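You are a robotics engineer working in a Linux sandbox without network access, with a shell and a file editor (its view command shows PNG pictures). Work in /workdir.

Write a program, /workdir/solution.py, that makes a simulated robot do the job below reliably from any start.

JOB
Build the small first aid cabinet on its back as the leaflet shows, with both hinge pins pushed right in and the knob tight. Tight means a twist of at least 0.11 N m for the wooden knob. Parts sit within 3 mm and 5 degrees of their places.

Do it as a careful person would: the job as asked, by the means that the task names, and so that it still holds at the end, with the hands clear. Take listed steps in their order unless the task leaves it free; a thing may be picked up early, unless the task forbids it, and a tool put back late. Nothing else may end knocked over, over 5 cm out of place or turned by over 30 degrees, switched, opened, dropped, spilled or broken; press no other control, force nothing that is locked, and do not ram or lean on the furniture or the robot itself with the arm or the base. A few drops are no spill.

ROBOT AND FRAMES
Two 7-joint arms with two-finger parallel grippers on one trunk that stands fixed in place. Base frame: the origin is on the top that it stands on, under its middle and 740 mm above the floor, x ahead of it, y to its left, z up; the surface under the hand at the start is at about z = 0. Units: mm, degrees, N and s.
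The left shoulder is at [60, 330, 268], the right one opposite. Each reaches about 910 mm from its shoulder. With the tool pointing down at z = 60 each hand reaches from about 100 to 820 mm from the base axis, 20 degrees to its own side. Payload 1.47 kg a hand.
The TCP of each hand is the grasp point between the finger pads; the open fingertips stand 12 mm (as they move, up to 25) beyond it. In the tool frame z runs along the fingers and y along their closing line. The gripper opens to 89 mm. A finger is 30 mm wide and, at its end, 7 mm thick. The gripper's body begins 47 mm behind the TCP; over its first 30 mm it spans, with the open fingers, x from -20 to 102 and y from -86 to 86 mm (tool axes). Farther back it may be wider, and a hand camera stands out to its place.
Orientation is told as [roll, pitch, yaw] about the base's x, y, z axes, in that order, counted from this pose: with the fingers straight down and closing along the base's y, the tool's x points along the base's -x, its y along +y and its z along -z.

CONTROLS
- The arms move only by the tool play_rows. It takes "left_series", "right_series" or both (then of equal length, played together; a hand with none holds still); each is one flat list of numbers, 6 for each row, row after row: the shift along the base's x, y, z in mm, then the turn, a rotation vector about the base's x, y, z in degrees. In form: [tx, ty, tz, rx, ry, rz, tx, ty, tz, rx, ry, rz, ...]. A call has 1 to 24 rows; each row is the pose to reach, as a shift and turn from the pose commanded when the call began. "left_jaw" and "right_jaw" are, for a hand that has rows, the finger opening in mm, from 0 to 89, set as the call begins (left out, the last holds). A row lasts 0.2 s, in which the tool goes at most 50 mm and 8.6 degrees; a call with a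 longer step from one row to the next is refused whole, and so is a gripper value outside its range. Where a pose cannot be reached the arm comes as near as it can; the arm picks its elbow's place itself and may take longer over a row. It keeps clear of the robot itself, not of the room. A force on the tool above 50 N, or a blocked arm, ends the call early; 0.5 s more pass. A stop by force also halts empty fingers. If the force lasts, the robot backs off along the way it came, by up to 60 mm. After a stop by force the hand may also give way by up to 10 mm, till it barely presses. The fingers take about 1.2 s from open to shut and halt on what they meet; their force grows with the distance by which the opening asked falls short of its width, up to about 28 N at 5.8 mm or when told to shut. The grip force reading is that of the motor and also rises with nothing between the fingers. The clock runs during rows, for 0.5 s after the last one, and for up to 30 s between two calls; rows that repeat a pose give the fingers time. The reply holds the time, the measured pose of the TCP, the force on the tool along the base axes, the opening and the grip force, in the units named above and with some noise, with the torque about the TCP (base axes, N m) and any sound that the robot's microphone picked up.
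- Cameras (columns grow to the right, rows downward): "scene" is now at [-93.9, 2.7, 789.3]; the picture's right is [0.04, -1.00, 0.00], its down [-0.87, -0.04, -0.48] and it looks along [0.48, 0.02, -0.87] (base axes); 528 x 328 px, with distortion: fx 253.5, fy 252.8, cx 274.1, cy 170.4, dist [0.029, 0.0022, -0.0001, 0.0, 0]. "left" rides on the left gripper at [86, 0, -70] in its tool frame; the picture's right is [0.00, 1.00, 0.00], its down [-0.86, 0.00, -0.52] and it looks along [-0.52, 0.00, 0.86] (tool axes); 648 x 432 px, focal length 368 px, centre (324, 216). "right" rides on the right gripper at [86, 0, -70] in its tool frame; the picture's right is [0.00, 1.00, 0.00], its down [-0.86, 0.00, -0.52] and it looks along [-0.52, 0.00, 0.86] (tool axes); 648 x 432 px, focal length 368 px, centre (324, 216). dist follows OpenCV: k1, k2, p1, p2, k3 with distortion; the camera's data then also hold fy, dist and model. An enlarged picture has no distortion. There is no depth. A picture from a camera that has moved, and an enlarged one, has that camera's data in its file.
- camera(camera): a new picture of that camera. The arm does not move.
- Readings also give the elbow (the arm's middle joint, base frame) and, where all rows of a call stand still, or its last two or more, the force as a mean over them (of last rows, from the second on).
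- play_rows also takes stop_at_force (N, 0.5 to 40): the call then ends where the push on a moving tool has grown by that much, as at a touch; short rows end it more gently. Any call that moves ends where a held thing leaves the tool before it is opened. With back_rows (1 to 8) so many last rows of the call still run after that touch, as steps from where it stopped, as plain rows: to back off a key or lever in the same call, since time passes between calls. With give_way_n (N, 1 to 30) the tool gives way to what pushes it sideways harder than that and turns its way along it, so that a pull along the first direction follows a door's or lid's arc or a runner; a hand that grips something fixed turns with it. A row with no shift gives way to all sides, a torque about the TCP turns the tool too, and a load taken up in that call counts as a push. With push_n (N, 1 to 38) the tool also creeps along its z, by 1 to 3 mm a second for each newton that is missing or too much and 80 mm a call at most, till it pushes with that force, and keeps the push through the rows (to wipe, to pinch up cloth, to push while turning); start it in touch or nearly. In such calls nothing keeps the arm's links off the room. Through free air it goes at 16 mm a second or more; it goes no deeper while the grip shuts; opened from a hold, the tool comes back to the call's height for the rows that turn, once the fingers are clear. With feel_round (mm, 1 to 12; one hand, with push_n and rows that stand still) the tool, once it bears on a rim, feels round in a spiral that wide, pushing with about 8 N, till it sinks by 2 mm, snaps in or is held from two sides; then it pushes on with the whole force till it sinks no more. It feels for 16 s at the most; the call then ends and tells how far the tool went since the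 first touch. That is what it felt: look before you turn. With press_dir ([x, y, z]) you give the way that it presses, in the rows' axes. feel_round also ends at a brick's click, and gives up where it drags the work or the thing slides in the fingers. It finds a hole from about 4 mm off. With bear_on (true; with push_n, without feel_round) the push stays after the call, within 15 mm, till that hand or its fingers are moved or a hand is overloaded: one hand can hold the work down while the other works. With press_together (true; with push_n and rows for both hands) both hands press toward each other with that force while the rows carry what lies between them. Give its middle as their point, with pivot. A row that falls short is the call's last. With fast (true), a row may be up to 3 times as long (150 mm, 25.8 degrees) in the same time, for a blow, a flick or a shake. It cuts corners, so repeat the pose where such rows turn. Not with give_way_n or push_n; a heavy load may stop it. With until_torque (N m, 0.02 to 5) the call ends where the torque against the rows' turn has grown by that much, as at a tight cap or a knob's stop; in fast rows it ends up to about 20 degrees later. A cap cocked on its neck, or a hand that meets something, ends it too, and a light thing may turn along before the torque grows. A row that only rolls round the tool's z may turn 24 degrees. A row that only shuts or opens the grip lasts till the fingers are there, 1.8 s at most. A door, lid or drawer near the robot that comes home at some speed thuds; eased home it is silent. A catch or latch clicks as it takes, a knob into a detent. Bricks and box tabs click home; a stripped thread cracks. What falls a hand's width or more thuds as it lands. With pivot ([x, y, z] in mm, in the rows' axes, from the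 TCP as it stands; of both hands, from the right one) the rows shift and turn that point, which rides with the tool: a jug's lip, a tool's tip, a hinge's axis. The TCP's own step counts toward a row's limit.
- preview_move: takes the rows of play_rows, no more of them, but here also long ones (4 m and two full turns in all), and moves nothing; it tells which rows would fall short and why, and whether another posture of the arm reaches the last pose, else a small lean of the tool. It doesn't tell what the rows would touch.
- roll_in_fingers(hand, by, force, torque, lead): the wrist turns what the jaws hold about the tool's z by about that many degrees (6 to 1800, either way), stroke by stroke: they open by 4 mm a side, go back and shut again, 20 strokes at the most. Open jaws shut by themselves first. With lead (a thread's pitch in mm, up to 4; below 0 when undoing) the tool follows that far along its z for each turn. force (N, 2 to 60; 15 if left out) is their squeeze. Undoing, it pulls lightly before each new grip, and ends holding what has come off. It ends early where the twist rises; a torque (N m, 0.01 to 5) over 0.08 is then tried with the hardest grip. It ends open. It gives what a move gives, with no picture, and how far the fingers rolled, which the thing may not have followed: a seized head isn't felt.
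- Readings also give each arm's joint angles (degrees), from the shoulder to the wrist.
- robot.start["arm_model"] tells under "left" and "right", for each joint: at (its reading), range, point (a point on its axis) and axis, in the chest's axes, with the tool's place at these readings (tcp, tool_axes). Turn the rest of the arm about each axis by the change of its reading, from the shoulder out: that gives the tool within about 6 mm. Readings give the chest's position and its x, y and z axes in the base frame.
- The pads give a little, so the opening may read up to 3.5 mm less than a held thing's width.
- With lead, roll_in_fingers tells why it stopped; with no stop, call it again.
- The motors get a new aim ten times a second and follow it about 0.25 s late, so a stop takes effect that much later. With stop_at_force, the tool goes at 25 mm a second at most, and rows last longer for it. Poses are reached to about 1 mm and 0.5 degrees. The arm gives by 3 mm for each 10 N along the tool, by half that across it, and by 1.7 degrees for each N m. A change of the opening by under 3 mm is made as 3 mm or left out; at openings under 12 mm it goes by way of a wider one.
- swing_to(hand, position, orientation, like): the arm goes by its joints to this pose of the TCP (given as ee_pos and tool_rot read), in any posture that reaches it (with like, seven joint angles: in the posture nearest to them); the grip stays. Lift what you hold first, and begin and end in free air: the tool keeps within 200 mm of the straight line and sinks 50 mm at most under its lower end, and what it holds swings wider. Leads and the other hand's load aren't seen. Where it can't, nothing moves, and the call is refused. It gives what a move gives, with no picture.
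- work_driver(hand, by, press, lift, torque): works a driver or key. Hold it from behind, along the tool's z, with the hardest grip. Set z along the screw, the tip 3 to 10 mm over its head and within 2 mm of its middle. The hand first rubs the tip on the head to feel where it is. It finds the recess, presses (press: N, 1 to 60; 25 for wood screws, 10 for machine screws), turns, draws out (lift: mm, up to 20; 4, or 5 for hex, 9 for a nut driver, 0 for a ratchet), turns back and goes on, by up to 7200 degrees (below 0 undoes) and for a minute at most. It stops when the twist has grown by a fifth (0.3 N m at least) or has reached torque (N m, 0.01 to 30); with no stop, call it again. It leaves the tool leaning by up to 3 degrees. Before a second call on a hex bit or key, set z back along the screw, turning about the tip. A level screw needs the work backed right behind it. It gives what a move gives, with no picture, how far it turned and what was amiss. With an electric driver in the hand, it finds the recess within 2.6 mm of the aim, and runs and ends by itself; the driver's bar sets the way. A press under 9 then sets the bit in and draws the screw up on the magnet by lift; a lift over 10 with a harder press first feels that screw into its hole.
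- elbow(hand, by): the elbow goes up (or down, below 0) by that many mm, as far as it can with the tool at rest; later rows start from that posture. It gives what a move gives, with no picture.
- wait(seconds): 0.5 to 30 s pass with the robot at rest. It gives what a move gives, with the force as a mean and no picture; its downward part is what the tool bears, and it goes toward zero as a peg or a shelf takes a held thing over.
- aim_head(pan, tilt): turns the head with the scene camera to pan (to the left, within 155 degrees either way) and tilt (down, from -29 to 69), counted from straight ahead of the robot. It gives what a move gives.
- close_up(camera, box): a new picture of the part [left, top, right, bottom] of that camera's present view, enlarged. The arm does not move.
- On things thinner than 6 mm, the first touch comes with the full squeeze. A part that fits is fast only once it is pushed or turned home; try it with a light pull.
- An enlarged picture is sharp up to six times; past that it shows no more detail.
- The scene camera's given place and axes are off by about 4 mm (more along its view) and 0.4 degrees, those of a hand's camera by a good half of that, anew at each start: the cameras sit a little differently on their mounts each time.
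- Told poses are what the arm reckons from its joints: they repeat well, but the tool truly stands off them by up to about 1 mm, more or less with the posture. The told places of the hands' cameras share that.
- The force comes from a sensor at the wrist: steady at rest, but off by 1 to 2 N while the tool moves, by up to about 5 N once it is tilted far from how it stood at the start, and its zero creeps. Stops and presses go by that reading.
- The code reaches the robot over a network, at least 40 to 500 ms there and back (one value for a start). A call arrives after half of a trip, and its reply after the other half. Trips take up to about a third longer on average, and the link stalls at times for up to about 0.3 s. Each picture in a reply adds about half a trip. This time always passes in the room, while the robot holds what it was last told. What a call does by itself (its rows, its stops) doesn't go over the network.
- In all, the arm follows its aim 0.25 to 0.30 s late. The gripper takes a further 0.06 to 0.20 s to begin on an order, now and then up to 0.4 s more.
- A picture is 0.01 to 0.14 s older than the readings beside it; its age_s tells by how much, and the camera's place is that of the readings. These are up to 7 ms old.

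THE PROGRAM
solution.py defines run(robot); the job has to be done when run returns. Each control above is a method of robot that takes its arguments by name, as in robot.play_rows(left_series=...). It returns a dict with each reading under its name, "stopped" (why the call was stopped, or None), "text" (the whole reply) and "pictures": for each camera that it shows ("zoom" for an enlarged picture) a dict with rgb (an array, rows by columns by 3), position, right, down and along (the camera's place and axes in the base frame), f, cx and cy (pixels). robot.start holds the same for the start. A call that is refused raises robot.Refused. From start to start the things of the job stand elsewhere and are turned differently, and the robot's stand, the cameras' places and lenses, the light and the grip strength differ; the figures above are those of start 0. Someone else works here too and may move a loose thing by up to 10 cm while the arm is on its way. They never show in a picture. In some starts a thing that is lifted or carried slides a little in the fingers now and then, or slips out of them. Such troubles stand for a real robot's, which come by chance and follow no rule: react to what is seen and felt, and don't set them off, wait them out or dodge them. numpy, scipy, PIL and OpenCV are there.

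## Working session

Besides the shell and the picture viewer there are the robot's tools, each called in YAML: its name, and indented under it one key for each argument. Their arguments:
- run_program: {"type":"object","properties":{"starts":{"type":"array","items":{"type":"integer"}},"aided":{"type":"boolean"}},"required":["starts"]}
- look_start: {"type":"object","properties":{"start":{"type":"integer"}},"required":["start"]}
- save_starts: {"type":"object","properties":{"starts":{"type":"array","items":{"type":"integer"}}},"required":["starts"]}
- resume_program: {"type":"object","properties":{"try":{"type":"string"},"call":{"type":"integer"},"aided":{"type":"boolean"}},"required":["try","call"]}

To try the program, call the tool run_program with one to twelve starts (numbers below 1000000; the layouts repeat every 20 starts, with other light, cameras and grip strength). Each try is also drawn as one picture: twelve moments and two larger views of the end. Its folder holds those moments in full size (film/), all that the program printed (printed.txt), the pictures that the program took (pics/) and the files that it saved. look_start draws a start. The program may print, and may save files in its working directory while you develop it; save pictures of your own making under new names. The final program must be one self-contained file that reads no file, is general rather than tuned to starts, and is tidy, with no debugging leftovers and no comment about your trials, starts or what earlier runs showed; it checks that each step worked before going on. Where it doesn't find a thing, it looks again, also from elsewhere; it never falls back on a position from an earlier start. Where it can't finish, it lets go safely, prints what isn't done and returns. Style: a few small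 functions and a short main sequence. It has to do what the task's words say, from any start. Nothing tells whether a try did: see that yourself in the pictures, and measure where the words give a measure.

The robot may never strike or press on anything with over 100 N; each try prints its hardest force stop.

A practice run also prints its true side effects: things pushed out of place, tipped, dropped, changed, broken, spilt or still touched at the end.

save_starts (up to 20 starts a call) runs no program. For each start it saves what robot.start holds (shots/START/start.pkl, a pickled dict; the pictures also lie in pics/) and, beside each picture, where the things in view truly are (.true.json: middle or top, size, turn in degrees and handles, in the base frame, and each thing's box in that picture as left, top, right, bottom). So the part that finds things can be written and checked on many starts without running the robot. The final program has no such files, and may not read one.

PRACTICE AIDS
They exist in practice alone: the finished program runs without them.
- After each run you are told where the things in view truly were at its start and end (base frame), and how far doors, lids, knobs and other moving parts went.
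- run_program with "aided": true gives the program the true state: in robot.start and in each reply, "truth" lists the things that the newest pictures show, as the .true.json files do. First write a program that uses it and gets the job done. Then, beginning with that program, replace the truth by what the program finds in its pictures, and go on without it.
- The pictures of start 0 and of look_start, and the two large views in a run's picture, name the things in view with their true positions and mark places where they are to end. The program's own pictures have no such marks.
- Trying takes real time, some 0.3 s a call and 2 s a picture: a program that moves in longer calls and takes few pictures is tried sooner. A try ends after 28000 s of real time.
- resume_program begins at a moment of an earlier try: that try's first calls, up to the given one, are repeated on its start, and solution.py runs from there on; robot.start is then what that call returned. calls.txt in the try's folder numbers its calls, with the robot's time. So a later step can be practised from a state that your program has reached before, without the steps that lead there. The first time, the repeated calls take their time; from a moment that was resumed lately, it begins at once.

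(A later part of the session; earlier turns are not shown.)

```bash
cd /workdir/dev; cat p2_vision.py
```

```text
# ---------------------------------------------------------------- seeing

class Picture:
    """A picture with its camera's pose, and the (pose, blocks) of the fingers in front of it."""

    def __init__(self, data, camera, screens=()):
        self.rgb = data["rgb"].astype(np.float32)
        self.f, self.centre = data["f"], np.array([data["cx"], data["cy"]]) - 0.5
        self.camera, self.screens = camera, list(screens)

    def project(self, points):
        p = apply(inv(self.camera), points)
        return self.centre + self.f * p[..., :2] / np.maximum(p[..., 2:], 1)

    def colours(self, uv):
        return cv2.remap(self.rgb, uv.astype(np.float32), None, cv2.INTER_LINEAR, borderMode=cv2.BORDER_REPLICATE)

    def shows(self, points, screens=()):
        """Which of the points are in the picture and behind none of the blocks."""
        uv = self.project(points)
        clear = np.all((uv > 3) & (uv < np.array(self.rgb.shape[1::-1]) - 4), axis=1)
        for T, blocks in [*self.screens, *screens]:
            eye = apply(inv(T), self.camera[:3, 3])
            rays = apply(inv(T), points) - eye + 1e-9
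            ends = (blocks - eye)[:, :, None] / rays
            enter, leave = ends.min(1).max(2), ends.max(1).min(2)
            clear &= ~np.any((enter < leave) & (leave > 0) & (enter < 1 - 1.5 / np.linalg.norm(rays, axis=1)), axis=0)
        return clear


def edges_in_view(pic, shape, T, screens):
    rows = shape.seen_from(apply(inv(T), pic.camera[:3, 3]))
    return rows[pic.shows(apply(T, rows[:, :3]), [(T, shape.blocks), *screens])]


def likeness(shape, T, pic, screens=(), pick=np.min):
    """The share of the lengthwise or of the crosswise edges, as picked, that show where the pose has them."""
    rows = edges_in_view(pic, shape, T, screens)
    if not len(rows):
        return 0.0
    across = rows[:, None, :3] + np.array([-2.1, -1.4, -0.7, 0.7, 1.4, 2.1])[:, None] * rows[:, None, 6:9]
    colours = pic.colours(pic.project(apply(T, across)))
    values = np.einsum("nsc,nc->ns", colours, rows[:, 9:])
    step = (values[:, :3].mean(1) - values[:, 3:].mean(1)) / (colours[:, :3].mean((1, 2)) + 40)
    facing = rows[:, 6:8] ** 2
    return pick(np.clip(step / 0.15, 0, 1) @ facing / (facing.sum(0) + 0.5))


def match_edges(pic, shape, T, reach, screens):
    """For the shape's edge points in view: the point, the outward normal in the picture,
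    the pixels by which the edge truly lies farther out, and its contrast."""
    rows = edges_in_view(pic, shape, T, screens)
    if not len(rows):
        return np.zeros((0, 3)), np.zeros((0, 2)), np.zeros(0), np.zeros(0)
    points = apply(T, rows[:, :3])
    uv = pic.project(points)
    along, out = (pic.project(apply(T, rows[:, :3] + rows[:, k:k + 3])) - uv for k in (3, 6))
    normal = unit(along)[:, ::-1] * (1, -1)
    normal *= np.where(np.sum(normal * out, 1) < 0, -1, 1)[:, None]
    width = np.clip(reach * pic.f / np.linalg.norm(points - pic.camera[:3, 3], axis=1), 2, 30)
    steps = np.arange(-width.max() - 4, width.max() + 4, 0.5)
    lines = uv[:, None] + steps[:, None] * normal[:, None]
    colours = sum(pic.colours(lines + k * along[:, None]) for k in (-0.8, -0.4, 0, 0.4, 0.8)) / 5
    drop, light_drop = (-cv2.GaussianBlur(np.gradient(np.einsum("nsc,nc->ns", c, rows[:, 9:]), axis=1), (0, 1), 1.2)
                        for c in (7 * colours, colours ** 2.4))
    peak = (drop[:, 1:-1] >= drop[:, :-2]) & (drop[:, 1:-1] > drop[:, 2:]) & (abs(steps[1:-1]) < width[:, None] + 0.5)
    merit = np.where(peak, drop[:, 1:-1], 0) * np.exp(-0.5 * (steps[1:-1] / width[:, None]) ** 2)
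    i, k = np.arange(len(rows)), merit.argmax(1) + 1
    contrast = np.where(merit.max(1) > 0, drop[i, k], 0)
    # A blurred edge is centred where the light, not the pixel value, falls fastest.
    k = np.clip(k, 3, len(steps) - 4)
    k += np.argmax([light_drop[i, k + j] for j in range(-2, 3)], axis=0) - 2
    before, top, after = (light_drop[i, k + j] for j in (-1, 0, 1))
    offset = steps[k] + 0.25 * np.clip((after - before) / np.maximum(2 * top - before - after, 1e-6), -1, 1)
    return points, normal, offset, contrast


def edge_slopes(pic, points, normal, frame):
    """How each edge point moves along its normal when the frame that carries it is nudged."""
    p = apply(inv(pic.camera), points)
    grad = np.c_[normal, -np.sum(normal * p[:, :2], 1) / p[:, 2]] * pic.f / p[:, 2:]
    grad = grad @ pic.camera[:3, :3].T @ frame[:3, :3]
    return np.c_[grad, np.radians(np.cross(apply(inv(frame), points), grad))]


def edge_weights(offset, contrast, slack):
    return np.clip((contrast - 5) / 25, 0, 1) / (1 + (offset / slack) ** 2) ** 2


def fit(shape, guess, pic, spread, screens=(), reach=4.0):
    """The pose near the guess that suits the picture best, and its likeness.
    spread is how far the guess may be off along and about its own axes."""
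    T, bleed = guess, 0.0
    prior = np.diag(1 / np.r_[spread, 0.1] ** 2)
    for now in np.geomspace(reach, 0.5, 9):
        points, normal, offset, contrast = match_edges(pic, shape, T, now, screens)
        scale = pic.f / np.linalg.norm(points - pic.camera[:3, 3], axis=1)
        J = np.c_[edge_slopes(pic, points, normal, T), np.ones(len(points))]
        w = edge_weights(offset - bleed, contrast, np.maximum(0.8 * now * scale, 0.8))
        step = np.linalg.solve(prior + J.T @ (J * w[:, None]),
                               J.T @ (w * (offset - bleed)) - prior @ np.r_[as_step(inv(guess) @ T), bleed])
        T, bleed = T @ nudge(step[:6]), bleed + step[6]
    return T, likeness(shape, T, pic, screens)


def search(shape, height, pic, count=8, cell=2.0, span=300):
    """Level poses at a given height where a picture shows outlines like the shape's."""
    eye, along = pic.camera[:3, 3], pic.camera[:3, 2]
    middle = eye + along * (height - eye[2]) / along[2]
    steps = np.arange(-span, span, cell)
    grid = middle + np.stack([*np.meshgrid(steps, steps), np.zeros((len(steps),) * 2)], -1)
    colours = pic.colours(pic.project(grid))
    shown = pic.shows(grid.reshape(-1, 3)).reshape(grid.shape[:2])
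    rows = shape.seen_from(np.array([0, 0, 400.0]))
    rows = rows[abs(rows[:, 2]) < 5]
    facing = unit(rows[:, 6:8]) ** 2
    weights = facing @ facing.sum(0) ** -0.7
    answers = {}
    for tint in set(map(tuple, rows[:, 9:])):
        slope = np.stack([cv2.Scharr(colours @ np.float32(tint), -1, *d) / 16 for d in ((1, 0), (0, 1))], -1)
        size = np.linalg.norm(slope, axis=-1)
        for k in range(24):
            answer = np.clip(-unit(slope) @ pose(yaw=15 * k)[:2, 0], 0, 1) ** 6 * size / (size + 20) * shown
            answers[tint, k] = np.pad(cv2.blur(answer.astype(np.float32), (2, 2)), 100)
    best, best_yaw = np.zeros((2, *shown.shape), np.float32)
    for yaw in np.arange(0, 360, np.clip(np.degrees(1.5 * cell / abs(rows[:, 0]).max()), 1.5, 15)):
        total = np.zeros_like(best)
        for row, weight in zip(carried(pose(yaw=yaw), rows), weights):
            j, i = np.round(row[:2] / cell).astype(int) + 100
            answer = answers[tuple(row[9:]), round(np.degrees(np.arctan2(row[7], row[6])) / 15) % 24]
            cv2.scaleAdd(answer[i:i + len(steps), j:j + len(steps)], weight, total, total)
        best_yaw[total > best] = yaw
        best = np.maximum(best, total)
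    peaks = np.argwhere(best == cv2.dilate(best, np.ones((13, 13))))
    return [pose(*grid[i, j], best_yaw[i, j]) for i, j in sorted(peaks, key=lambda p: -best[p[0], p[1]])[:count]]


def fit_mount(shape, guess, pics):
    """The error in the camera's pose that makes its pictures of one level shape agree, and that shape's pose."""
    T, error, told = guess, np.eye(4), [pic.camera for pic in pics]
    prior = np.diag(1 / np.array([20, 20, 0.5, 0.1, 0.1, 5, 3, 3, 3, 0.3, 0.3, 0.3]) ** 2)
    for reach in np.geomspace(8, 1, 10):
        H, g = prior.copy(), -prior @ np.r_[as_step(inv(guess) @ T), as_step(error)]
        for pic in pics:
            points, normal, offset, contrast = match_edges(pic, shape, T, reach, [])
            J = np.c_[edge_slopes(pic, points, normal, T), -edge_slopes(pic, points, normal, pic.camera)]
            w = 0.1 * edge_weights(offset, contrast, reach)
            H += J.T @ (J * w[:, None])
            g += J.T @ (w * offset)
        step = np.linalg.solve(H, g)
        T, error = T @ nudge(step[:6]), error @ nudge(step[6:])
        for pic, camera in zip(pics, told):
            pic.camera = camera @ error
    return error, T
```

```bash
cd /workdir/dev; cat p3_hands.py
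```

```text
# ---------------------------------------------------------------- hands

TRAVEL_HEIGHT = 190


def camera_pose(data):
    T = pose(*data["position"])
    T[:3, :3] = Rotation.from_matrix(np.c_[data["right"], data["down"], data["along"]]).as_matrix()
    return T


def finger_reach(opening):
    """How far the fingertips stand beyond the grasp point."""
    return np.interp(opening, [12, 30, 45, 60, 70, 89], [25.2, 25, 23.8, 21, 18.5, 12])


class Hand:
    """One arm. Its pose has z up along the fingers, y along their closing line, and the camera towards -x."""

    def __init__(self, robot, name):
        self.robot, self.name, self.side = robot, name, 1 if name == "left" else -1
        self.shoulder = np.array([60, 330 * self.side])
        self.reading = robot.start
        self.mount = inv(self.now()) @ camera_pose(robot.start["pictures"][name])
        self.skew = np.eye(4)  # how the camera is off its told pose
        self.part = self.held = self.taken_at = None  # what it holds, how, and from where

    def read(self, key):
        return np.array(self.reading[f"{self.name}_{key}"])

    def now(self):
        return pose(*self.read("ee_pos"), *self.read("tool_rot")[::-1])

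    def gap(self, goal):
        """The largest of the mm and degrees by which the hand is off a pose."""
        return np.abs(as_step(inv(goal) @ self.now())).max()

    def outward(self, T):
        """The direction from the shoulder to a pose."""
        return np.degrees(np.arctan2(*(T[:2, 3] - self.shoulder)[::-1]))

    def twist(self, T):
        """How far the wrist is from the middle of its range at a pose."""
        return wrap(yaw_of(T) - self.outward(T) - 180)

    def between(self, start, goal, share):
        """A pose on the straight way to a goal, with the wrist turning within its range."""
        first, last = (self.outward(T) + 180 + self.twist(T) for T in (start, goal))
        lean = pose(yaw=-first) @ start
        tilt = as_step(pose(yaw=-last) @ goal @ inv(lean))[3:]
        T = pose(yaw=first + share * (last - first)) @ nudge(np.r_[0, 0, 0, share * tilt]) @ lean
        T[:3, 3] = start[:3, 3] + share * (goal - start)[:3, 3]
        return T

    def line(self, start, goal, stride, turn=7.0):
        half = as_step(inv(start) @ self.between(start, goal, 0.5))
        count = int(2 * max(np.linalg.norm(half[:3]) / stride, np.linalg.norm(half[3:]) / turn)) + 1
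        return [self.between(start, goal, (i + 1) / count) for i in range(count)]

    def route(self, goal):
        """The corners of a way up, over everything on the table, and down to a goal."""
        return [pose(z=max(TRAVEL_HEIGHT - T[2, 3], 0)) @ T for T in (self.now(), goal)] + [goal]

    def series(self, poses):
        now = self.now()
        rows = [np.r_[(T - now)[:3, 3], as_step(T @ inv(now))[3:]] for T in poses]
        return {f"{self.name}_series": np.round(rows, 2).ravel().tolist()}

    def reaches(self, goal, *further):
        corners = [self.now(), *self.route(goal), *further]
        path = [T for a, b in zip(corners, corners[1:]) for T in self.line(a, b, 200, 60)]
        try:
            return "short" not in self.robot.preview_move(**self.series(path))["text"]
        except self.robot.Refused:
            return False

    def play(self, poses, **options):
        """Goes through the poses, a row each; tells whether that was stopped."""
        self.reading = self.robot.play_rows(**self.series(poses), **options)
        if self.part and self.read("grip_width") < self.part.width - 4:
            name, self.part = self.part.name, None
            raise Trouble(f"the {name} slipped out of the fingers")
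        return bool(self.reading["stopped"])

    def move(self, goal, stride=40.0, settle=2):
        """A straight move through free air."""
        path = self.line(self.now(), goal, stride) + [goal] * settle
        for i in range(0, len(path), 22):
            poses = path[i:i + 22]
            if self.play(poses) or self.gap(poses[-1]) > 8:
                raise Trouble(f"the {self.name} hand does not get through")

    def push(self, shift, force, stride=5.0):
        """A slow shift that ends where it meets that force; tells whether it did."""
        goal = pose(*shift) @ self.now()
        stride = max(stride, np.linalg.norm(shift) / 21)
        return self.play(self.line(self.now(), goal, stride) + [goal], stop_at_force=force)

    def feel(self, force=3.0, **options):
        """Feels round for the way in, and lets the load sink into it."""
        self.play([self.now()] * 2, push_n=force, feel_round=4, **options)

    def travel(self, goal):
        for T in self.route(goal):
            if T is goal or self.gap(T) > 2:
                self.move(T, settle=2 * (T is goal))

    def park(self):
        aside = pose(330, 440 * self.side, 300, 90 * self.side)
        if self.gap(aside) > 5:
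            self.travel(aside)

    def grip(self, opening):
        self.play([self.now()], **{f"{self.name}_jaw": float(opening)})
        return float(self.read("grip_width"))

    def let_go(self):
        part, self.part = self.part, None
        self.grip(part.width + 8)
        self.move(pose(z=60) @ self.now(), stride=20)

    def look(self):
        half = self.read("grip_width") / 2
        fingers = [block(34, 18, 47, -finger_reach(2 * half) - 2, 0, s * (half + 8)) for s in (-1, 1)]
        links = [block(36, 28, 47, 8, 0, s * (half + 13)) for s in (-1, 1)]
        data = self.robot.camera(camera=self.name)["pictures"][self.name]
        return Picture(data, camera_pose(data) @ self.skew, [(self.now(), np.array(fingers + links))])

    def viewpoint(self, target, away, yaw, tilt=10.0):
        """The pose from which the camera looks at a point, tilt degrees forward of straight down."""
        T = pose(yaw=yaw * self.side, pitch=31 - tilt)
        T[:3, 3] = target - apply(T @ self.mount, (0, 0, away))
        return T
```

```bash
cd /workdir/dev; cat p4_job.py; cat devtools.py; cat mk.sh stop_door.py
```

```text
# ---------------------------------------------------------------- finding things

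@dataclass
class Part:
    name: str
    shape: Shape
    area: tuple            # where the search begins, at the height of the waiting part's origin
    sure: float            # the likeness that counts as found
    width: float           # between the fingers
    grasp: tuple           # the grasp point's x and z from the origin, along the hand's axes
    depth: float           # how far it goes into its place
    alike: tuple = (0,)    # turns that leave it the same


LOOSE = 4, 4, 0.3, 0.1, 0.05, 2
LOOKOUTS = [(0, 0, 90), (0, 0, 180), (0, -110, 90), (0, 110, 90), (110, 0, 180), (-80, 0, 135),
            (80, -160, 135), (80, 160, 135), (0, -220, 180), (0, 220, 180)]


def sightings(hand, shape, area, sure, skip=0):
    """Yields the poses at which the shape shows, from one lookout after the other."""
    points = shape.seen_from(np.array([0, 0, 400.0]))[:, :3]
    away = min(280 + np.ptp(points[:, 0]), 420)
    for x, y, yaw in np.roll(LOOKOUTS, -skip, axis=0):
        view = hand.viewpoint(np.add(area, (x, y, 0)), away, yaw)
        if hand.reaches(view):
            hand.travel(view)
            pic = hand.look()
            fits = [max((fit(shape, guess @ pose(yaw=turn), pic, LOOSE) for turn in (0, 180)), key=lambda f: f[1])
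                    for guess in search(shape, area[2], pic)]
            yield [level(T) for T, like in sorted(fits, key=lambda f: -f[1])
                   if like > sure and pic.shows(apply(T, points)).mean() > 0.8]


def find(hand, cabinet, part, count, skip):
    """The pose of a loose part; of several, the one farthest from the cabinet."""
    hand.grip(89)
    found = []
    for poses in sightings(hand, part.shape, part.area, part.sure, skip):
        for T in poses:
            if not cabinet.covers(T[:3, 3] * (1, 1, 0)) and all(distance(T, other[:3, 3]) > 10 for other in found):
                found.append(T)
        if len(found) >= count:
            break
    if not found:
        raise Trouble(f"no {part.name} is to be seen")
    return max(found[:count], key=lambda T: abs(apply(inv(cabinet.pose), T[:3, 3])[1]))


class Cabinet:
    """What is built so far, and the pose of its back panel."""

    def __init__(self):
        self.parts, self.pose = [(PANEL, np.eye(4))], pose(350, 0, 12, -90)

    def covers(self, points, margin=4):
        """Whether any of the points is in or under something that is built."""
        low, high = joined(self.parts).blocks.swapaxes(0, 1)
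        p = apply(inv(self.pose), points).reshape(-1, 1, 3)
        return np.any(np.all(p < high + margin, -1) & np.all((p > low - margin)[..., :2], -1))

    def locate(self, hand):
        top = max(place[2, 3] for _, place in self.parts)
        shape = joined([(shape, pose(z=-top) @ place) for shape, place in self.parts])
        for poses in sightings(hand, shape, self.pose[:3, 3] + (0, 0, top), 0.5):
            if poses:
                turn = 180 * (abs(wrap(yaw_of(poses[0]) - yaw_of(self.pose))) > 90)
                self.pose = poses[0] @ pose(z=-top, yaw=turn)
                return
        raise Trouble("the cabinet is not to be seen")

    def refit(self, hand, pic):
        """Brings the pose up to date from a close picture; tells whether that shows the cabinet."""
        load = [(hand.now() @ hand.held, hand.part.shape.blocks)] if hand.part else []
        T, like = fit(joined(self.parts), self.pose, pic, (3, 3, 0.2, 0.05, 0.05, 1), load)
        if like > 0.5:
            self.pose = pose(*T[:2, 3], self.pose[2, 3], yaw_of(T))
        return like > 0.5


def calibrate(hand, cabinet):
    """Learns how the camera sits on the hand from pictures of the bare back panel."""
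    cabinet.locate(hand)
    pics = []
    for x, y, away, yaw, tilt in [(-60, 0, 340, 45, 5), (70, 30, 300, 45, 25), (0, 60, 280, 130, 15),
                                  (-70, 0, 300, 180, 25), (70, -20, 330, 180, 10), (0, -50, 300, 240, 20)]:
        hand.move(hand.viewpoint(apply(cabinet.pose, (x * hand.side, y, 0)), away, yaw, tilt))
        pics.append(hand.look())
    error, T = fit_mount(PANEL, cabinet.pose, pics)
    if min(likeness(PANEL, T, pic) for pic in pics) < 0.6:
        raise Trouble("the pictures of the back panel disagree")
    hand.skew, cabinet.pose = hand.skew @ error, level(T)


# ---------------------------------------------------------------- taking things

def hand_points():
    """Points on the outside of a hand that is ready to grip a rail."""
    heights = np.r_[-25:35:4, 35:43, 60]
    widths = np.interp(heights, [-25, -18, 12, 16, 35, 42, 60], [18, 25, 25, 30, 46, 63, 56])
    flanks = [(x, s * y, z) for x in (-18, 0, 18) for s in (-1, 1) for y, z in zip(widths, heights)]
    return flanks + list(itertools.product(range(-102, 0, 10), range(-40, 41, 10), [45]))


def grasp_at(part, turn):
    return pose(yaw=turn) @ pose(part.grasp[0], 0, part.grasp[1])


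def board_grasp(hand, cabinet, part, T, place):
    """The way round to take and to place a part that turns the wrist least."""
    ways = [(grasp_at(part, turn), place @ pose(yaw=same)) for turn in (0, 180) for same in part.alike]
    return min(ways, key=lambda way: max(abs(hand.twist(U @ way[0])) for U in (T, cabinet.pose @ way[1])))


def take(hand, part, T, grasp, lean=np.eye(4)):
    """Goes down on a part after a last look, and grips it. lean is how the part tips as the fingers square it."""
    hand.travel(pose(z=65) @ T @ lean @ grasp @ pose(-20))
    hand.grip(part.width + 10)
    T, like = fit(part.shape, T, hand.look(), LOOSE)
    if like < 0.35:
        raise Trouble(f"the {part.name} is not where it was seen")
    T = level(T) @ lean
    hand.move(pose(z=55) @ T @ grasp)
    hand.push((0, 0, -55), 6)
    if hand.gap(T @ grasp) > 2.5:
        raise Trouble(f"the fingers met something beside the {part.name}")
    if abs(hand.grip(0) - part.width) > 2:
        hand.grip(part.width + 10)
        raise Trouble(f"the fingers missed the {part.name}")
    held = inv(hand.now()) @ T
    hand.held = pose(held[0, 3], 0, held[2, 3], 180 * round(yaw_of(held) / 180), -np.degrees(np.arcsin(held[2, 0])))
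    hand.part, hand.taken_at = part, hand.now()
    hand.move(pose(z=35) @ hand.now(), stride=10, settle=0)


def put_back(hand):
    """Sets what the hand holds down where it came from, and rises."""
    if hand.part:
        hand.push((0, 0, 70), 15)
        hand.travel(pose(z=45) @ hand.taken_at)
        hand.push((0, 0, -46), 5)
        hand.let_go()


# ---------------------------------------------------------------- putting things in

def line_up(hand, cabinet, approach, back=0):
    """Carries the load near a pose in the cabinet's frame, and looks at both from there."""
    for _ in range(2):
        hand.travel(cabinet.pose @ approach @ inv(hand.held) @ pose(-back))
        hand.grip(0)
        pic = hand.look()
        if cabinet.refit(hand, pic):
            return pic
        cabinet.locate(hand)
    raise Trouble("the cabinet does not show from close by")


def offset(hand, target):
    """Where the load is, along the axes of its target."""
    return (inv(target) @ hand.now() @ hand.held)[:3, 3]


def insert(hand, cabinet, place):
    """Lets the load straight down into its place, feeling for the way in, and presses it home."""
    part = hand.part
    beside = len(cabinet.parts) < 3  # a side would hide its own mortises
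    for _ in range(4):
        line_up(hand, cabinet, place @ pose(0, 30 * beside, part.depth + 40), back=70 * beside)
        target = cabinet.pose @ place
        # A touch beside the way in tells how low the load hangs, even if it has slid in the fingers.
        hand.move(target @ pose(0, 4, part.depth + 40) @ inv(hand.held))
        if not (hand.push((0, 0, -30), 3) or hand.push((0, 0, -16), 2, stride=1.5)):
            raise Trouble(f"the {part.name} meets nothing")
        hand.held = pose(z=part.depth - offset(hand, target)[2]) @ hand.held
        hand.move(target @ pose(z=part.depth + 3) @ inv(hand.held))
        hand.feel()
        if offset(hand, target)[2] < part.depth - 3:
            hand.push((0, 0, -offset(hand, target)[2] - 4), 8)
            if offset(hand, target)[2] < 2:
                return
        hand.push((0, 0, part.depth + 10 - offset(hand, target)[2]), 15)
    raise Trouble(f"the {part.name} does not go in")


def check(hand, cabinet, part, place):
    """Lets go, and looks from one side whether the part sits in its place."""
    hand.let_go()
    hand.grip(60)
    hand.move(pose(z=20) @ hand.now() @ pose(y=60 * np.sign(apply(inv(hand.now()), cabinet.pose[:3, 3])[1])))
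    pic = hand.look()
    cabinet.parts.append((part.shape, place))
    cabinet.refit(hand, pic)
    screens = [(cabinet.pose, joined(cabinet.parts).blocks)]
    T, _ = fit(part.shape, cabinet.pose @ place, pic, (1.5, 1.5, 1, 0.05, 0.3, 0.5), screens, reach=2)
    like = likeness(part.shape, T, pic, screens, np.max)


def fit_board(hands, cabinet, part, place, T):
    hand = hands[0]
    grasp, place = board_grasp(hand, cabinet, part, T, place)
    take(hand, part, T, grasp)
    insert(hand, cabinet, place)
    check(hand, cabinet, part, place)


def rail_grasps(hands, part, T):
    """Yields hand, grasp and lean for a rail: upright first, then tipped over one of its lower edges."""
    for angle in (0, 6, -6, 10, -10, 14, -14, 18, -18, 21, -21):
        rim = pose(0, -6 * np.sign(angle), -12)
        lean = rim @ pose(roll=angle) @ inv(rim)
        for hand in hands:
            grasps = [pose(z=12 * np.sin(np.radians(abs(angle)))) @ grasp_at(part, turn) for turn in (0, 180)]
            for grasp in sorted(grasps, key=lambda grasp: abs(hand.twist(T @ grasp))):
                yield hand, grasp, lean


def fit_rail(hands, cabinet, part, place, T):
    """Takes the rail with whichever hand gets at it, leaning away from the cabinet if need be."""
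    for hand, grasp, lean in rail_grasps(hands, part, T):
        if not cabinet.covers(apply(T @ lean @ grasp, hand_points())):
            hands[hand is hands[0]].park()
            if hand.reaches(T @ lean @ grasp):
                take(hand, part, T, grasp, lean)
                place = min((place, place @ pose(yaw=180)), key=lambda P: abs(hand.twist(cabinet.pose @ P @ grasp)))
                insert(hand, cabinet, place)
                return check(hand, cabinet, part, place)
    raise Trouble("the rail lies where no hand can grip it")


def fit_door(hands, cabinet, part, place, T):
    """Brings the knuckles in between the side's with the door ajar, then lays it flat."""
    hand = hands[0]
    take(hand, part, T, board_grasp(hand, cabinet, part, T, place)[0])

    def hinged(angle, x, lift):
        return cabinet.pose @ pose(x, -97, 72) @ pose(roll=angle) @ pose(0, 97, 6 + lift) @ inv(hand.held)

    pic = line_up(hand, cabinet, pose(z=50) @ place)
    fit(DOOR, hand.now() @ hand.held, pic, (1, 0.3, 4, 0.1, 1, 0.1))
    down = -hinged(14, 0, 0)[:3, 2]
    hand.move(hinged(14, 0, 24))
    for x in (0, 0, 0.7, -0.7, 1.4, -1.4):
        hand.hover(hinged(14, x, 16))
        free = hand.read("ft_torque")
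        stopped = hand.push(9 * down, 2.5, stride=1.2)
        if not stopped and np.linalg.norm(hand.read("ft_torque") - free) < 0.1:
            break
    else:
        raise Trouble("the door's knuckles do not pass the side's")
    hand.push(6 * down, 3, stride=2.2)
    hand.play([hinged(angle, x, 1) for angle in (12, 10, 8, 6, 4, 2, 0, 0)])
    hand.push((0, 0, -4), 4, stride=1.2)
    if offset(hand, cabinet.pose @ place)[2] > 2:
        raise Trouble("the door does not lie flat")
    check(hand, cabinet, part, place)


def fit_pin(hands, cabinet, part, place, T):
    """Pushes a pin through the knuckles in short strokes, watching that the cabinet stays put."""
    hand = hands[0]
    roll = np.clip((215 - distance(T, hand.shoulder)) / 6, 0, 12) * np.sign(wrap(yaw_of(T) - hand.outward(T)))
    take(hand, part, T, grasp_at(part, 0), pose(roll=roll))
    pic = line_up(hand, cabinet, place @ pose(48))
    fit(PIN, hand.now() @ hand.held, pic, (1, 0.3, 4, 0.1, 3, 0.3))
    for y, z in 2 * PECKS[:9]:
        out, axis = 42, (cabinet.pose @ place)[:3, 0]
        hand.hover(cabinet.pose @ place @ pose(out, y, z) @ inv(hand.held))
        for _ in range(10):
            stopped = hand.push(-axis * min(15, out + 3), 5, stride=2.2)
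            cabinet.refit(hand, hand.look())
            before, out = out, offset(hand, cabinet.pose @ place)[0]
            if out < 1 and (stopped or out < -1):
                return check(hand, cabinet, part, place)
            if out > before - 1:
                break
        hand.push(axis * (43 - out), 15)
    raise Trouble("the pin does not go in")


def fit_knob(hands, cabinet, part, place, T):
    """Sets the knob on the door's stud and turns it till it is tight."""
    hand = hands[0]
    take(hand, part, pose(*T[:3, 3], 90), grasp_at(part, 0))
    place = place @ pose(yaw=100)
    insert(hand, cabinet, pose(z=6) @ place)
    hand.part = None
    for _ in range(6):
        hand.reading = hand.robot.roll_in_fingers(hand=hand.name, by=1800, force=15, torque=0.16, lead=1.0)
        if hand.reading["stopped"]:
            break
        hand.move(cabinet.pose @ place @ pose(z=offset(hand, cabinet.pose @ place)[2]) @ inv(hand.held))
    hand.part = part
    check(hand, cabinet, part, place)


# ---------------------------------------------------------------- the job

STAND = 330, 290
HINGE_PART = Part("hinge side", HINGE_SIDE, (*STAND, 79), 0.88, 12, (0, -16), 11)
PLAIN_PART = Part("plain side", PLAIN_SIDE, (*STAND, 79), 0.88, 12, (0, -16), 11)
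END_PART = Part("end board", END_BOARD, (*STAND, 79), 0.8, 12, (0, -16), 66, (0, 180))
SHELF_PART = Part("shelf", SHELF, (*STAND, 71), 0.8, 12, (0, -14), 66)
DIVIDER_PART = Part("divider", DIVIDER, (320, -470, 55), 0.68, 9, (0, -10), 58, (0, 180))
RAIL_PART = Part("rail", RAIL, (190, -20, 12), 0.8, 12, (0, 14.5), 12, (0, 180))
DOOR_PART = Part("door", DOOR, (360, -280, 30), 0.75, 66, (0, 19), 12)
PIN_PART = Part("hinge pin", PIN, (240, -450, 13), 0.68, 12, (18, 20), 39)
KNOB_PART = Part("knob", KNOB, (480, -420, 30), 0.78, 30, (0, 9), 6)

# In the leaflet's order: the hand that looks for the part, how it goes in, the part, and its place.
STEPS = [("left", fit_board, HINGE_PART, pose(0, -SIDE_Y, 66)),
         ("left", fit_board, PLAIN_PART, pose(0, SIDE_Y, 66, 180)),
         *(("left", fit_board, END_PART, pose(x, 0, 66, 90)) for x in END_X[::-1]),
         *(("left", fit_board, SHELF_PART, pose(x, 0, 58, 90 * np.sign(x))) for x in SHELF_X),
         ("right", fit_board, DIVIDER_PART, pose(0, 0, 50)),
         *(("right", fit_rail, RAIL_PART, pose(x, 0, 66, 90)) for x in RAIL_X),
         ("right", fit_door, DOOR_PART, pose(0, 0, 78)),
         ("right", fit_pin, PIN_PART, pose(140, -97, 72)),
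         ("right", fit_pin, PIN_PART, pose(-140, -97, 72, 180)),
         ("right", fit_knob, KNOB_PART, pose(0, 70.5, 108))]


def persist(hands, action, attempts=8):
    """Tries an action again, with empty hands, as long as it meets trouble."""
    for attempt in range(attempts):
        try:
            for hand in hands:
                put_back(hand)
            hands[1].park()
            return action(attempt)
        except (Trouble, hands[0].robot.Refused) as trouble:
            last = trouble
    raise Trouble(last)


def run(robot):
    left, right = Hand(robot, "left"), Hand(robot, "right")
    pairs = {"left": (left, right), "right": (right, left)}
    cabinet, to_do = Cabinet(), list(STEPS)
    try:
        for hands in ((right, left), (left, right)):
            persist(hands, lambda attempt: calibrate(hands[0], cabinet))
        while to_do:
            name, put_in, part, place = to_do[0]
            hands, count = pairs[name], sum(step[2] is part for step in to_do)
            persist(hands, lambda skip: put_in(hands, cabinet, part, place, find(hands[0], cabinet, part, count, skip)))
            del to_do[0]
    except Trouble as trouble:
        print(f"Stopped: {trouble}. Not done: {', '.join(step[2].name for step in to_do)}.")
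    try:
        persist((right, left), lambda attempt: right.park())
    except Trouble as trouble:
        print(f"The hands are not put aside: {trouble}.")

# ---- dev only
import pickle as _pk, functools as _ft, time as _time
np.set_printoptions(precision=2,suppress=True,linewidth=200)
PICS=[]; FITS=[]; _LOG=open('log.txt','w'); _T=[0]
def log(*a): print(f'{_T[0]:7.1f}',*a,file=_LOG); _LOG.flush()
def say(*a): log(*a); print(f'{_T[0]:.0f}',*a)
def xyy(T): return np.r_[T[:3,3],Rotation.from_matrix(T[:3,:3]).as_euler('xyz',degrees=True)]
def from_xyy(v): return pose(*v[:3],v[5],v[4],v[3])
def _name(shape): return next((k for k,v in globals().items() if v is shape),'joined')
_look=Hand.look
def _lk(self,*a,**k):
    rb=self.robot; got={}
    class R:
        def camera(s,**k): got.update(rb.camera(**k)); return got
    self.robot=R()
    try: p=_look(self,*a,**k)
    finally: self.robot=rb
    t=got.get('truth'); t=t['things'] if isinstance(t,dict) else t
    PICS.append(dict(jpg=cv2.imencode('.png',p.rgb.astype(np.uint8))[1] if 0 else None,f=p.f,cx=p.centre[0]+.5,cy=p.centre[1]+.5,camera=p.camera.copy(),screens=p.screens,hand=self.name,tool=self.now(),t=self.reading['t'],truth=t,
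        held=self.held if self.part else None,part=self.part and self.part.name))
    p.n=len(PICS)-1; log('PIC',p.n,self.name,xyy(self.now()))
    if self.part and t:
        H=self.now()@self.held; b=self.part.shape.blocks; lo,hi=b[:,0].min(0),b[:,1].max(0)
        c=[x for x in t if self.part.name.split()[-1] in x['name']]
        if c:
            x=min(c,key=lambda x:np.linalg.norm(x['centre']-H[:3,3]))
            log('  INHAND',self.part.name,p.n,apply(inv(H),x['centre']).round(1),'tilt',x['tilt'])
    return p
Hand.look=_lk
_fit=fit
def fit(shape,guess,pic,spread,screens=(),reach=4.0):
    T,like=_fit(shape,guess,pic,spread,screens,reach)
    import sys; who=sys._getframe(1).f_code.co_name
    if who[0]!='<':
        log('  FIT',who,_name(shape),'pic',pic.n,'moved',as_step(inv(guess)@T),f'like {like:.2f}','->',xyy(T))
        FITS.append(dict(who=who,shape=_name(shape),n=pic.n,guess=guess,T=T,like=like,spread=spread,screens=screens,reach=reach,built=len(_CAB[0].parts)))
    elif like>.55: log('     cand',_name(shape),pic.n,f'{like:.2f}',xyy(T)[[0,1,5]])
    return T,like
_play=Hand.play
def _pl(self,poses,**o):
    jaw=None
    try: return _play(self,poses,**o)
    finally:
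        _T[0]=self.reading['t']; _N[0]+=0
        extra=[l for l in self.reading['text'].split('\n') if l and not l.startswith(('left_','right_','chest','head ','t:','stopped','truth')) and 'joints allow' not in l]
        log(f"{self.name[0]} n={len(poses)}",'' if jaw is None else f'jaw={jaw}',o or '','goal',xyy(poses[-1]),'err',as_step(inv(poses[-1])@self.now()),'F',self.read('contact_force'),'M',self.read('ft_torque'),'w',self.read('grip_width'),'q7',self.read('joint angles')[6],(self.reading['stopped'] or '')[:150],*[e[:200] for e in extra])
Hand.play=_pl; _N=[0]; _CAB=[]
_ci=Cabinet.__init__
def _cin(self): _ci(self); _CAB.append(self)
Cabinet.__init__=_cin
def _tinit(self,*a): Exception.__init__(self,*a); say('TROUBLE',*a)
Trouble.__init__=_tinit
_reaches=Hand.reaches
def _rc(self,goal,*f):
    r=_reaches(self,goal,*f)
    if not r: log('  no reach',self.name,xyy(goal))
    return r
Hand.reaches=_rc
def _traced(f):
    @_ft.wraps(f)
    def g(*a,**k):
        log('>>',f.__name__,*[x.name for x in a if isinstance(x,(Part,Hand))]); return f(*a,**k)
    return g
for _n in 'find calibrate take insert check'.split(): globals()[_n]=_traced(globals()[_n])
_lik=likeness
def likeness(shape,T,pic,screens=(),pick=np.min):
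    r=_lik(shape,T,pic,screens,pick)
    if pick is np.max: log('  LIKE',_name(shape),pic.n,f'{r:.2f}')
    return r
_fm=fit_mount
def fit_mount(*a):
    e,T=_fm(*a); log('MOUNT',as_step(e),xyy(T)); return e,T
_offset=offset
def offset(hand,target):
    r=_offset(hand,target); import sys; log('  offset',hand.part and hand.part.name,r,sys._getframe(1).f_lineno); return r
_run=run
def run(robot):
    _roll=robot.roll_in_fingers
    class Proxy:
        def __getattr__(s,k): return getattr(robot,k)
        def roll_in_fingers(s,**k):
            r=_roll(**k); _T[0]=r['t']; log('ROLL',{a:b for a,b in r.items() if not a.startswith(('left','text','truth','chest','head','pictures'))}); return r
    try: _run(Proxy())
    finally: _pk.dump(dict(pics=PICS,fits=FITS,parts=[(_name(s),p) for s,p in _CAB[0].parts]),open('dump.pkl','wb')); print('end',_T[0],len(PICS),'pics')
#!/bin/bash
# mk.sh [extra files]: builds solution.py
cd /workdir/dev; cat p[0-9]_*.py "$@" > ../solution.py; python3 -m py_compile ../solution.py && rm -rf ../__pycache__
del STEPS[10:]
```

View /workdir/start0/pics/000_scene.png

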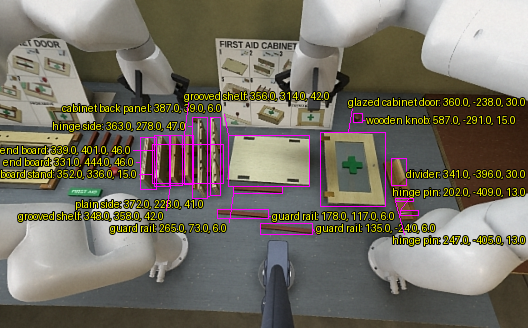

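```bash
cd /workdir; ls; ls runs | tail -20; ls runs/027_start9 runs/027_start9/film; cat runs/027_start9/printed.txt | head -80; nproc; free -g
```

```text
dev
pics
runs
shots
solution.py
start0
tab.py
022_start0
023_start0
024_start0
024_start19
024_start3
024_start9
025_start0
026_start0
027_start0
027_start1
027_start11
027_start13
027_start17
027_start18
027_start19
027_start2
027_start3
027_start4
027_start6
027_start9
runs/027_start9:
calls.txt
dump.pkl
film
film.png
log.txt
pics
printed.txt
solution.py

runs/027_start9/film:
00_0s.png
01_25s.png
02_57s.png
03_81s.png
04_110s.png
05_138s.png
06_188s.png
07_255s.png
08_338s.png
09_430s.png
10_563s.png
11_677s.png
620 TROUBLE the fingers missed the rail
end 676.6 61 pics
2
               total        used        free      shared  buff/cache   available
Mem:               3           0           3           0           0           3
Swap:              0           0           0
```

```bash
cd /workdir/dev; cat lg rv.py bias.py x3.py; cat old/p3_hands_v2.py | grep -n "def hover" -A22; grep -n "PECKS" -B2 -A6 old/p4_job_v2.py | head -90
```

```text
#!/bin/bash
# lg run start t0 t1 [pattern]
awk -v a=$3 -v b=$4 '$1>=a && $1<=b' /workdir/runs/$(printf %03d $1)_start$2/log.txt | sed 's/  */ /g; s/\[ /[/g; s/ \]/]/g; s/stopped in row \([0-9]*\) ([a-z]* hand): the force on the tool changed/STOP\1/; s/{.stop_at_force.: \([0-9.]*\)}/touch=\1/' | grep -E "${5:-.}" | cut -c1-${W:-210}
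from off import *
def loadr(run,start=None):
    r=glob.glob(f'{HERE}/../runs/{run:03d}_start{"*" if start is None else start}')[0]; D=pickle.load(open(r+'/dump.pkl','rb'))
    files=sorted((f for f in glob.glob(r+'/pics/*.png') if not os.path.basename(f).startswith('000_')),key=lambda f:int(os.path.basename(f).split('_')[0]))
    files=files[len(files)-len(D['pics']):]
    class L:
        def __getitem__(s,i):
            d=dict(D['pics'][i]); d['rgb']=np.array(Image.open(files[i]).convert('RGB'))
            p=Picture(d,d['camera'],d['screens']); p.__dict__.update({k:d[k] for k in ('tool','hand','t','truth','held','part')}); p.n=i; return p
        def __len__(s): return len(files)
    return L(),D
def shape_of(D,f):
    return joined([(globals()[s],p) for s,p in D['parts'][:f['built']]]) if f['shape']=='joined' else globals()[f['shape']]
def show(run,start,ns,cols=3,k=1.5,out='a'):
    P,D=loadr(run,start); ims=[]
    for n in ns:
        p=P[n]; im=Image.fromarray(p.rgb.astype(np.uint8)).resize((int(648*k),int(432*k)),Image.BICUBIC)
        for f in D['fits']:
            if f['n']==n: im=overlay(p,shape_of(D,f),f['T'],f['screens'],k=k,im=im)
        ImageDraw.Draw(im).text((5,5),str(n),fill='yellow'); ims.append(im)
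    mont(ims,cols,out)
if __name__=='__main__':
    ns=[int(x) for x in sys.argv[3].split(',')]
    show(int(sys.argv[1]),sys.argv[2],ns,2 if len(ns)<5 else 3,1.4 if len(ns)<5 else 1)
from rv import *
import sys
for run,s in [(int(a.split(':')[0]),int(a.split(':')[1])) for a in sys.argv[1:]]:
    r=glob.glob(f'{HERE}/../runs/{run:03d}_start{s}')[0]; D=pickle.load(open(r+'/dump.pkl','rb'))
    print('start',s)
    for f in D['fits']:
        p=D['pics'][f['n']]
        if f['who']=='refit' and p['part'] and p['part']!='door' and p['truth']:
            H=p['tool']; P=H@p['held']
            c=[x for x in p['truth'] if p['part'].split()[-1] in x['name']]; b=[x for x in p['truth'] if 'back' in x['name']]
            if not c or not b: continue
            x=min(c,key=lambda x:np.linalg.norm(x['centre']-P[:3,3]))
            e1=H[:3,:3].T@(np.array(x['centre'])-P[:3,3]); e2=H[:3,:3].T@(np.array(b[0]['centre'])-f['T'][:3,3])
            print(f"  {p['hand']:5s} {p['part']:11s} part {e1[:2].round(1)} cab {e2[:2].round(1)} rel {(e1-e2)[:2].round(1)}")

def run(robot):
    np.set_printoptions(precision=2,suppress=True,linewidth=200)
    h=Hand.__new__(Hand); h.robot=robot; h.name='left'; h.side=1; h.shoulder=np.array([60,330]); h.reading=robot.start; h.part=None
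    G=pose(471.93,37.34,73.5,88.72,0.3); out=open('log.txt','w')
    for F in (2,3,4.5):
      for x,y in [(0,0),(1.5,0),(-1.5,0),(0,1.5),(0,-1.5),(1.5,1.5),(-1.5,-1.5)]:
        h.move(G@pose(x,y,2)); t0=h.reading['t']
        h.play([h.now()]*2,push_n=F,feel_round=3)
        d=as_step(inv(G)@h.now())
        print(F,(x,y),round(h.reading['t']-t0,1),d,h.read('contact_force'),(h.reading['stopped'] or '')[30:70],[l[-22:] for l in h.reading['text'].split('\n') if 'first touch' in l],file=out)
        if d[2]<-6: G=G@pose(d[0],d[1],0)
        h.push((0,0,G[2,3]+3-h.now()[2,3]),10)
        r=robot.camera(camera='left'); t=r['truth']; t=t['things'] if isinstance(t,dict) else t
        print('        ',[(x['centre'],x['yaw']) for x in t if 'back' in x['name'] or 'plain' in x['name']],h.now()[:3,3],file=out)
100:    def hover(self, goal):
101-        """Comes to rest exactly at a pose close by. The arm makes no tiny steps, hence the detour."""
102-        detour = pose(z=4) @ goal @ pose(yaw=1.5)
103-        for _ in range(4):
104-            self.play(self.line(self.now(), detour, 40) + [goal, goal], stop_at_force=5)
105-            if self.gap(goal) < 0.25:
106-                break
107-
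108-    def travel(self, goal):
109-        for T in self.route(goal):
110-            if T is goal or self.gap(T) > 2:
111-                self.move(T, settle=2 * (T is goal))
112-
113-    def park(self):
114-        aside = pose(330, 440 * self.side, 300, 90 * self.side)
115-        if self.gap(aside) > 5:
116-            self.travel(aside)
117-
118-    def grip(self, opening):
119-        self.play([self.now()], **{f"{self.name}_jaw": float(opening)})
120-        return float(self.read("grip_width"))
121-
122-    def let_go(self):
148-# ---------------------------------------------------------------- putting things in
149-
150:PECKS = 0.7 * np.array([(0, 0), (0, 1), (0, -1), (1, 0), (-1, 0), (1, 1), (-1, -1), (1, -1), (-1, 1),
151-                        (0, 2), (0, -2), (2, 0), (-2, 0), (1, 2), (-1, -2), (1, -2), (-1, 2)])
152-
153-
154-def line_up(hand, cabinet, approach, back=0):
155-    """Carries the load near a pose in the cabinet's frame, and looks at both from there."""
156-    for _ in range(2):
--
180-        raise Trouble(f"the {part.name} meets nothing")
181-    hand.held = pose(z=part.depth - offset(hand, target)[2]) @ hand.held
182:    for x, y in PECKS:
183-        hand.hover(target @ pose(x, y, part.depth + 2) @ inv(hand.held))
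184-        hand.push((0, 0, -7), 2, stride=1.5)
185-        if offset(hand, target)[2] < part.depth - 3.5:
186-            break
187-    else:
188-        raise Trouble(f"the {part.name} does not go in")
--
273-    pic = line_up(hand, cabinet, place @ pose(48))
274-    fit(PIN, hand.now() @ hand.held, pic, (1, 0.3, 4, 0.1, 3, 0.3))
275:    for y, z in 2 * PECKS[:9]:
276-        out, axis = 42, (cabinet.pose @ place)[:3, 0]
277-        hand.hover(cabinet.pose @ place @ pose(out, y, z) @ inv(hand.held))
278-        for _ in range(10):
279-            stopped = hand.push(-axis * min(15, out + 3), 5, stride=2.2)
280-            cabinet.refit(hand, hand.look())
281-            before, out = out, offset(hand, cabinet.pose @ place)[0]
```

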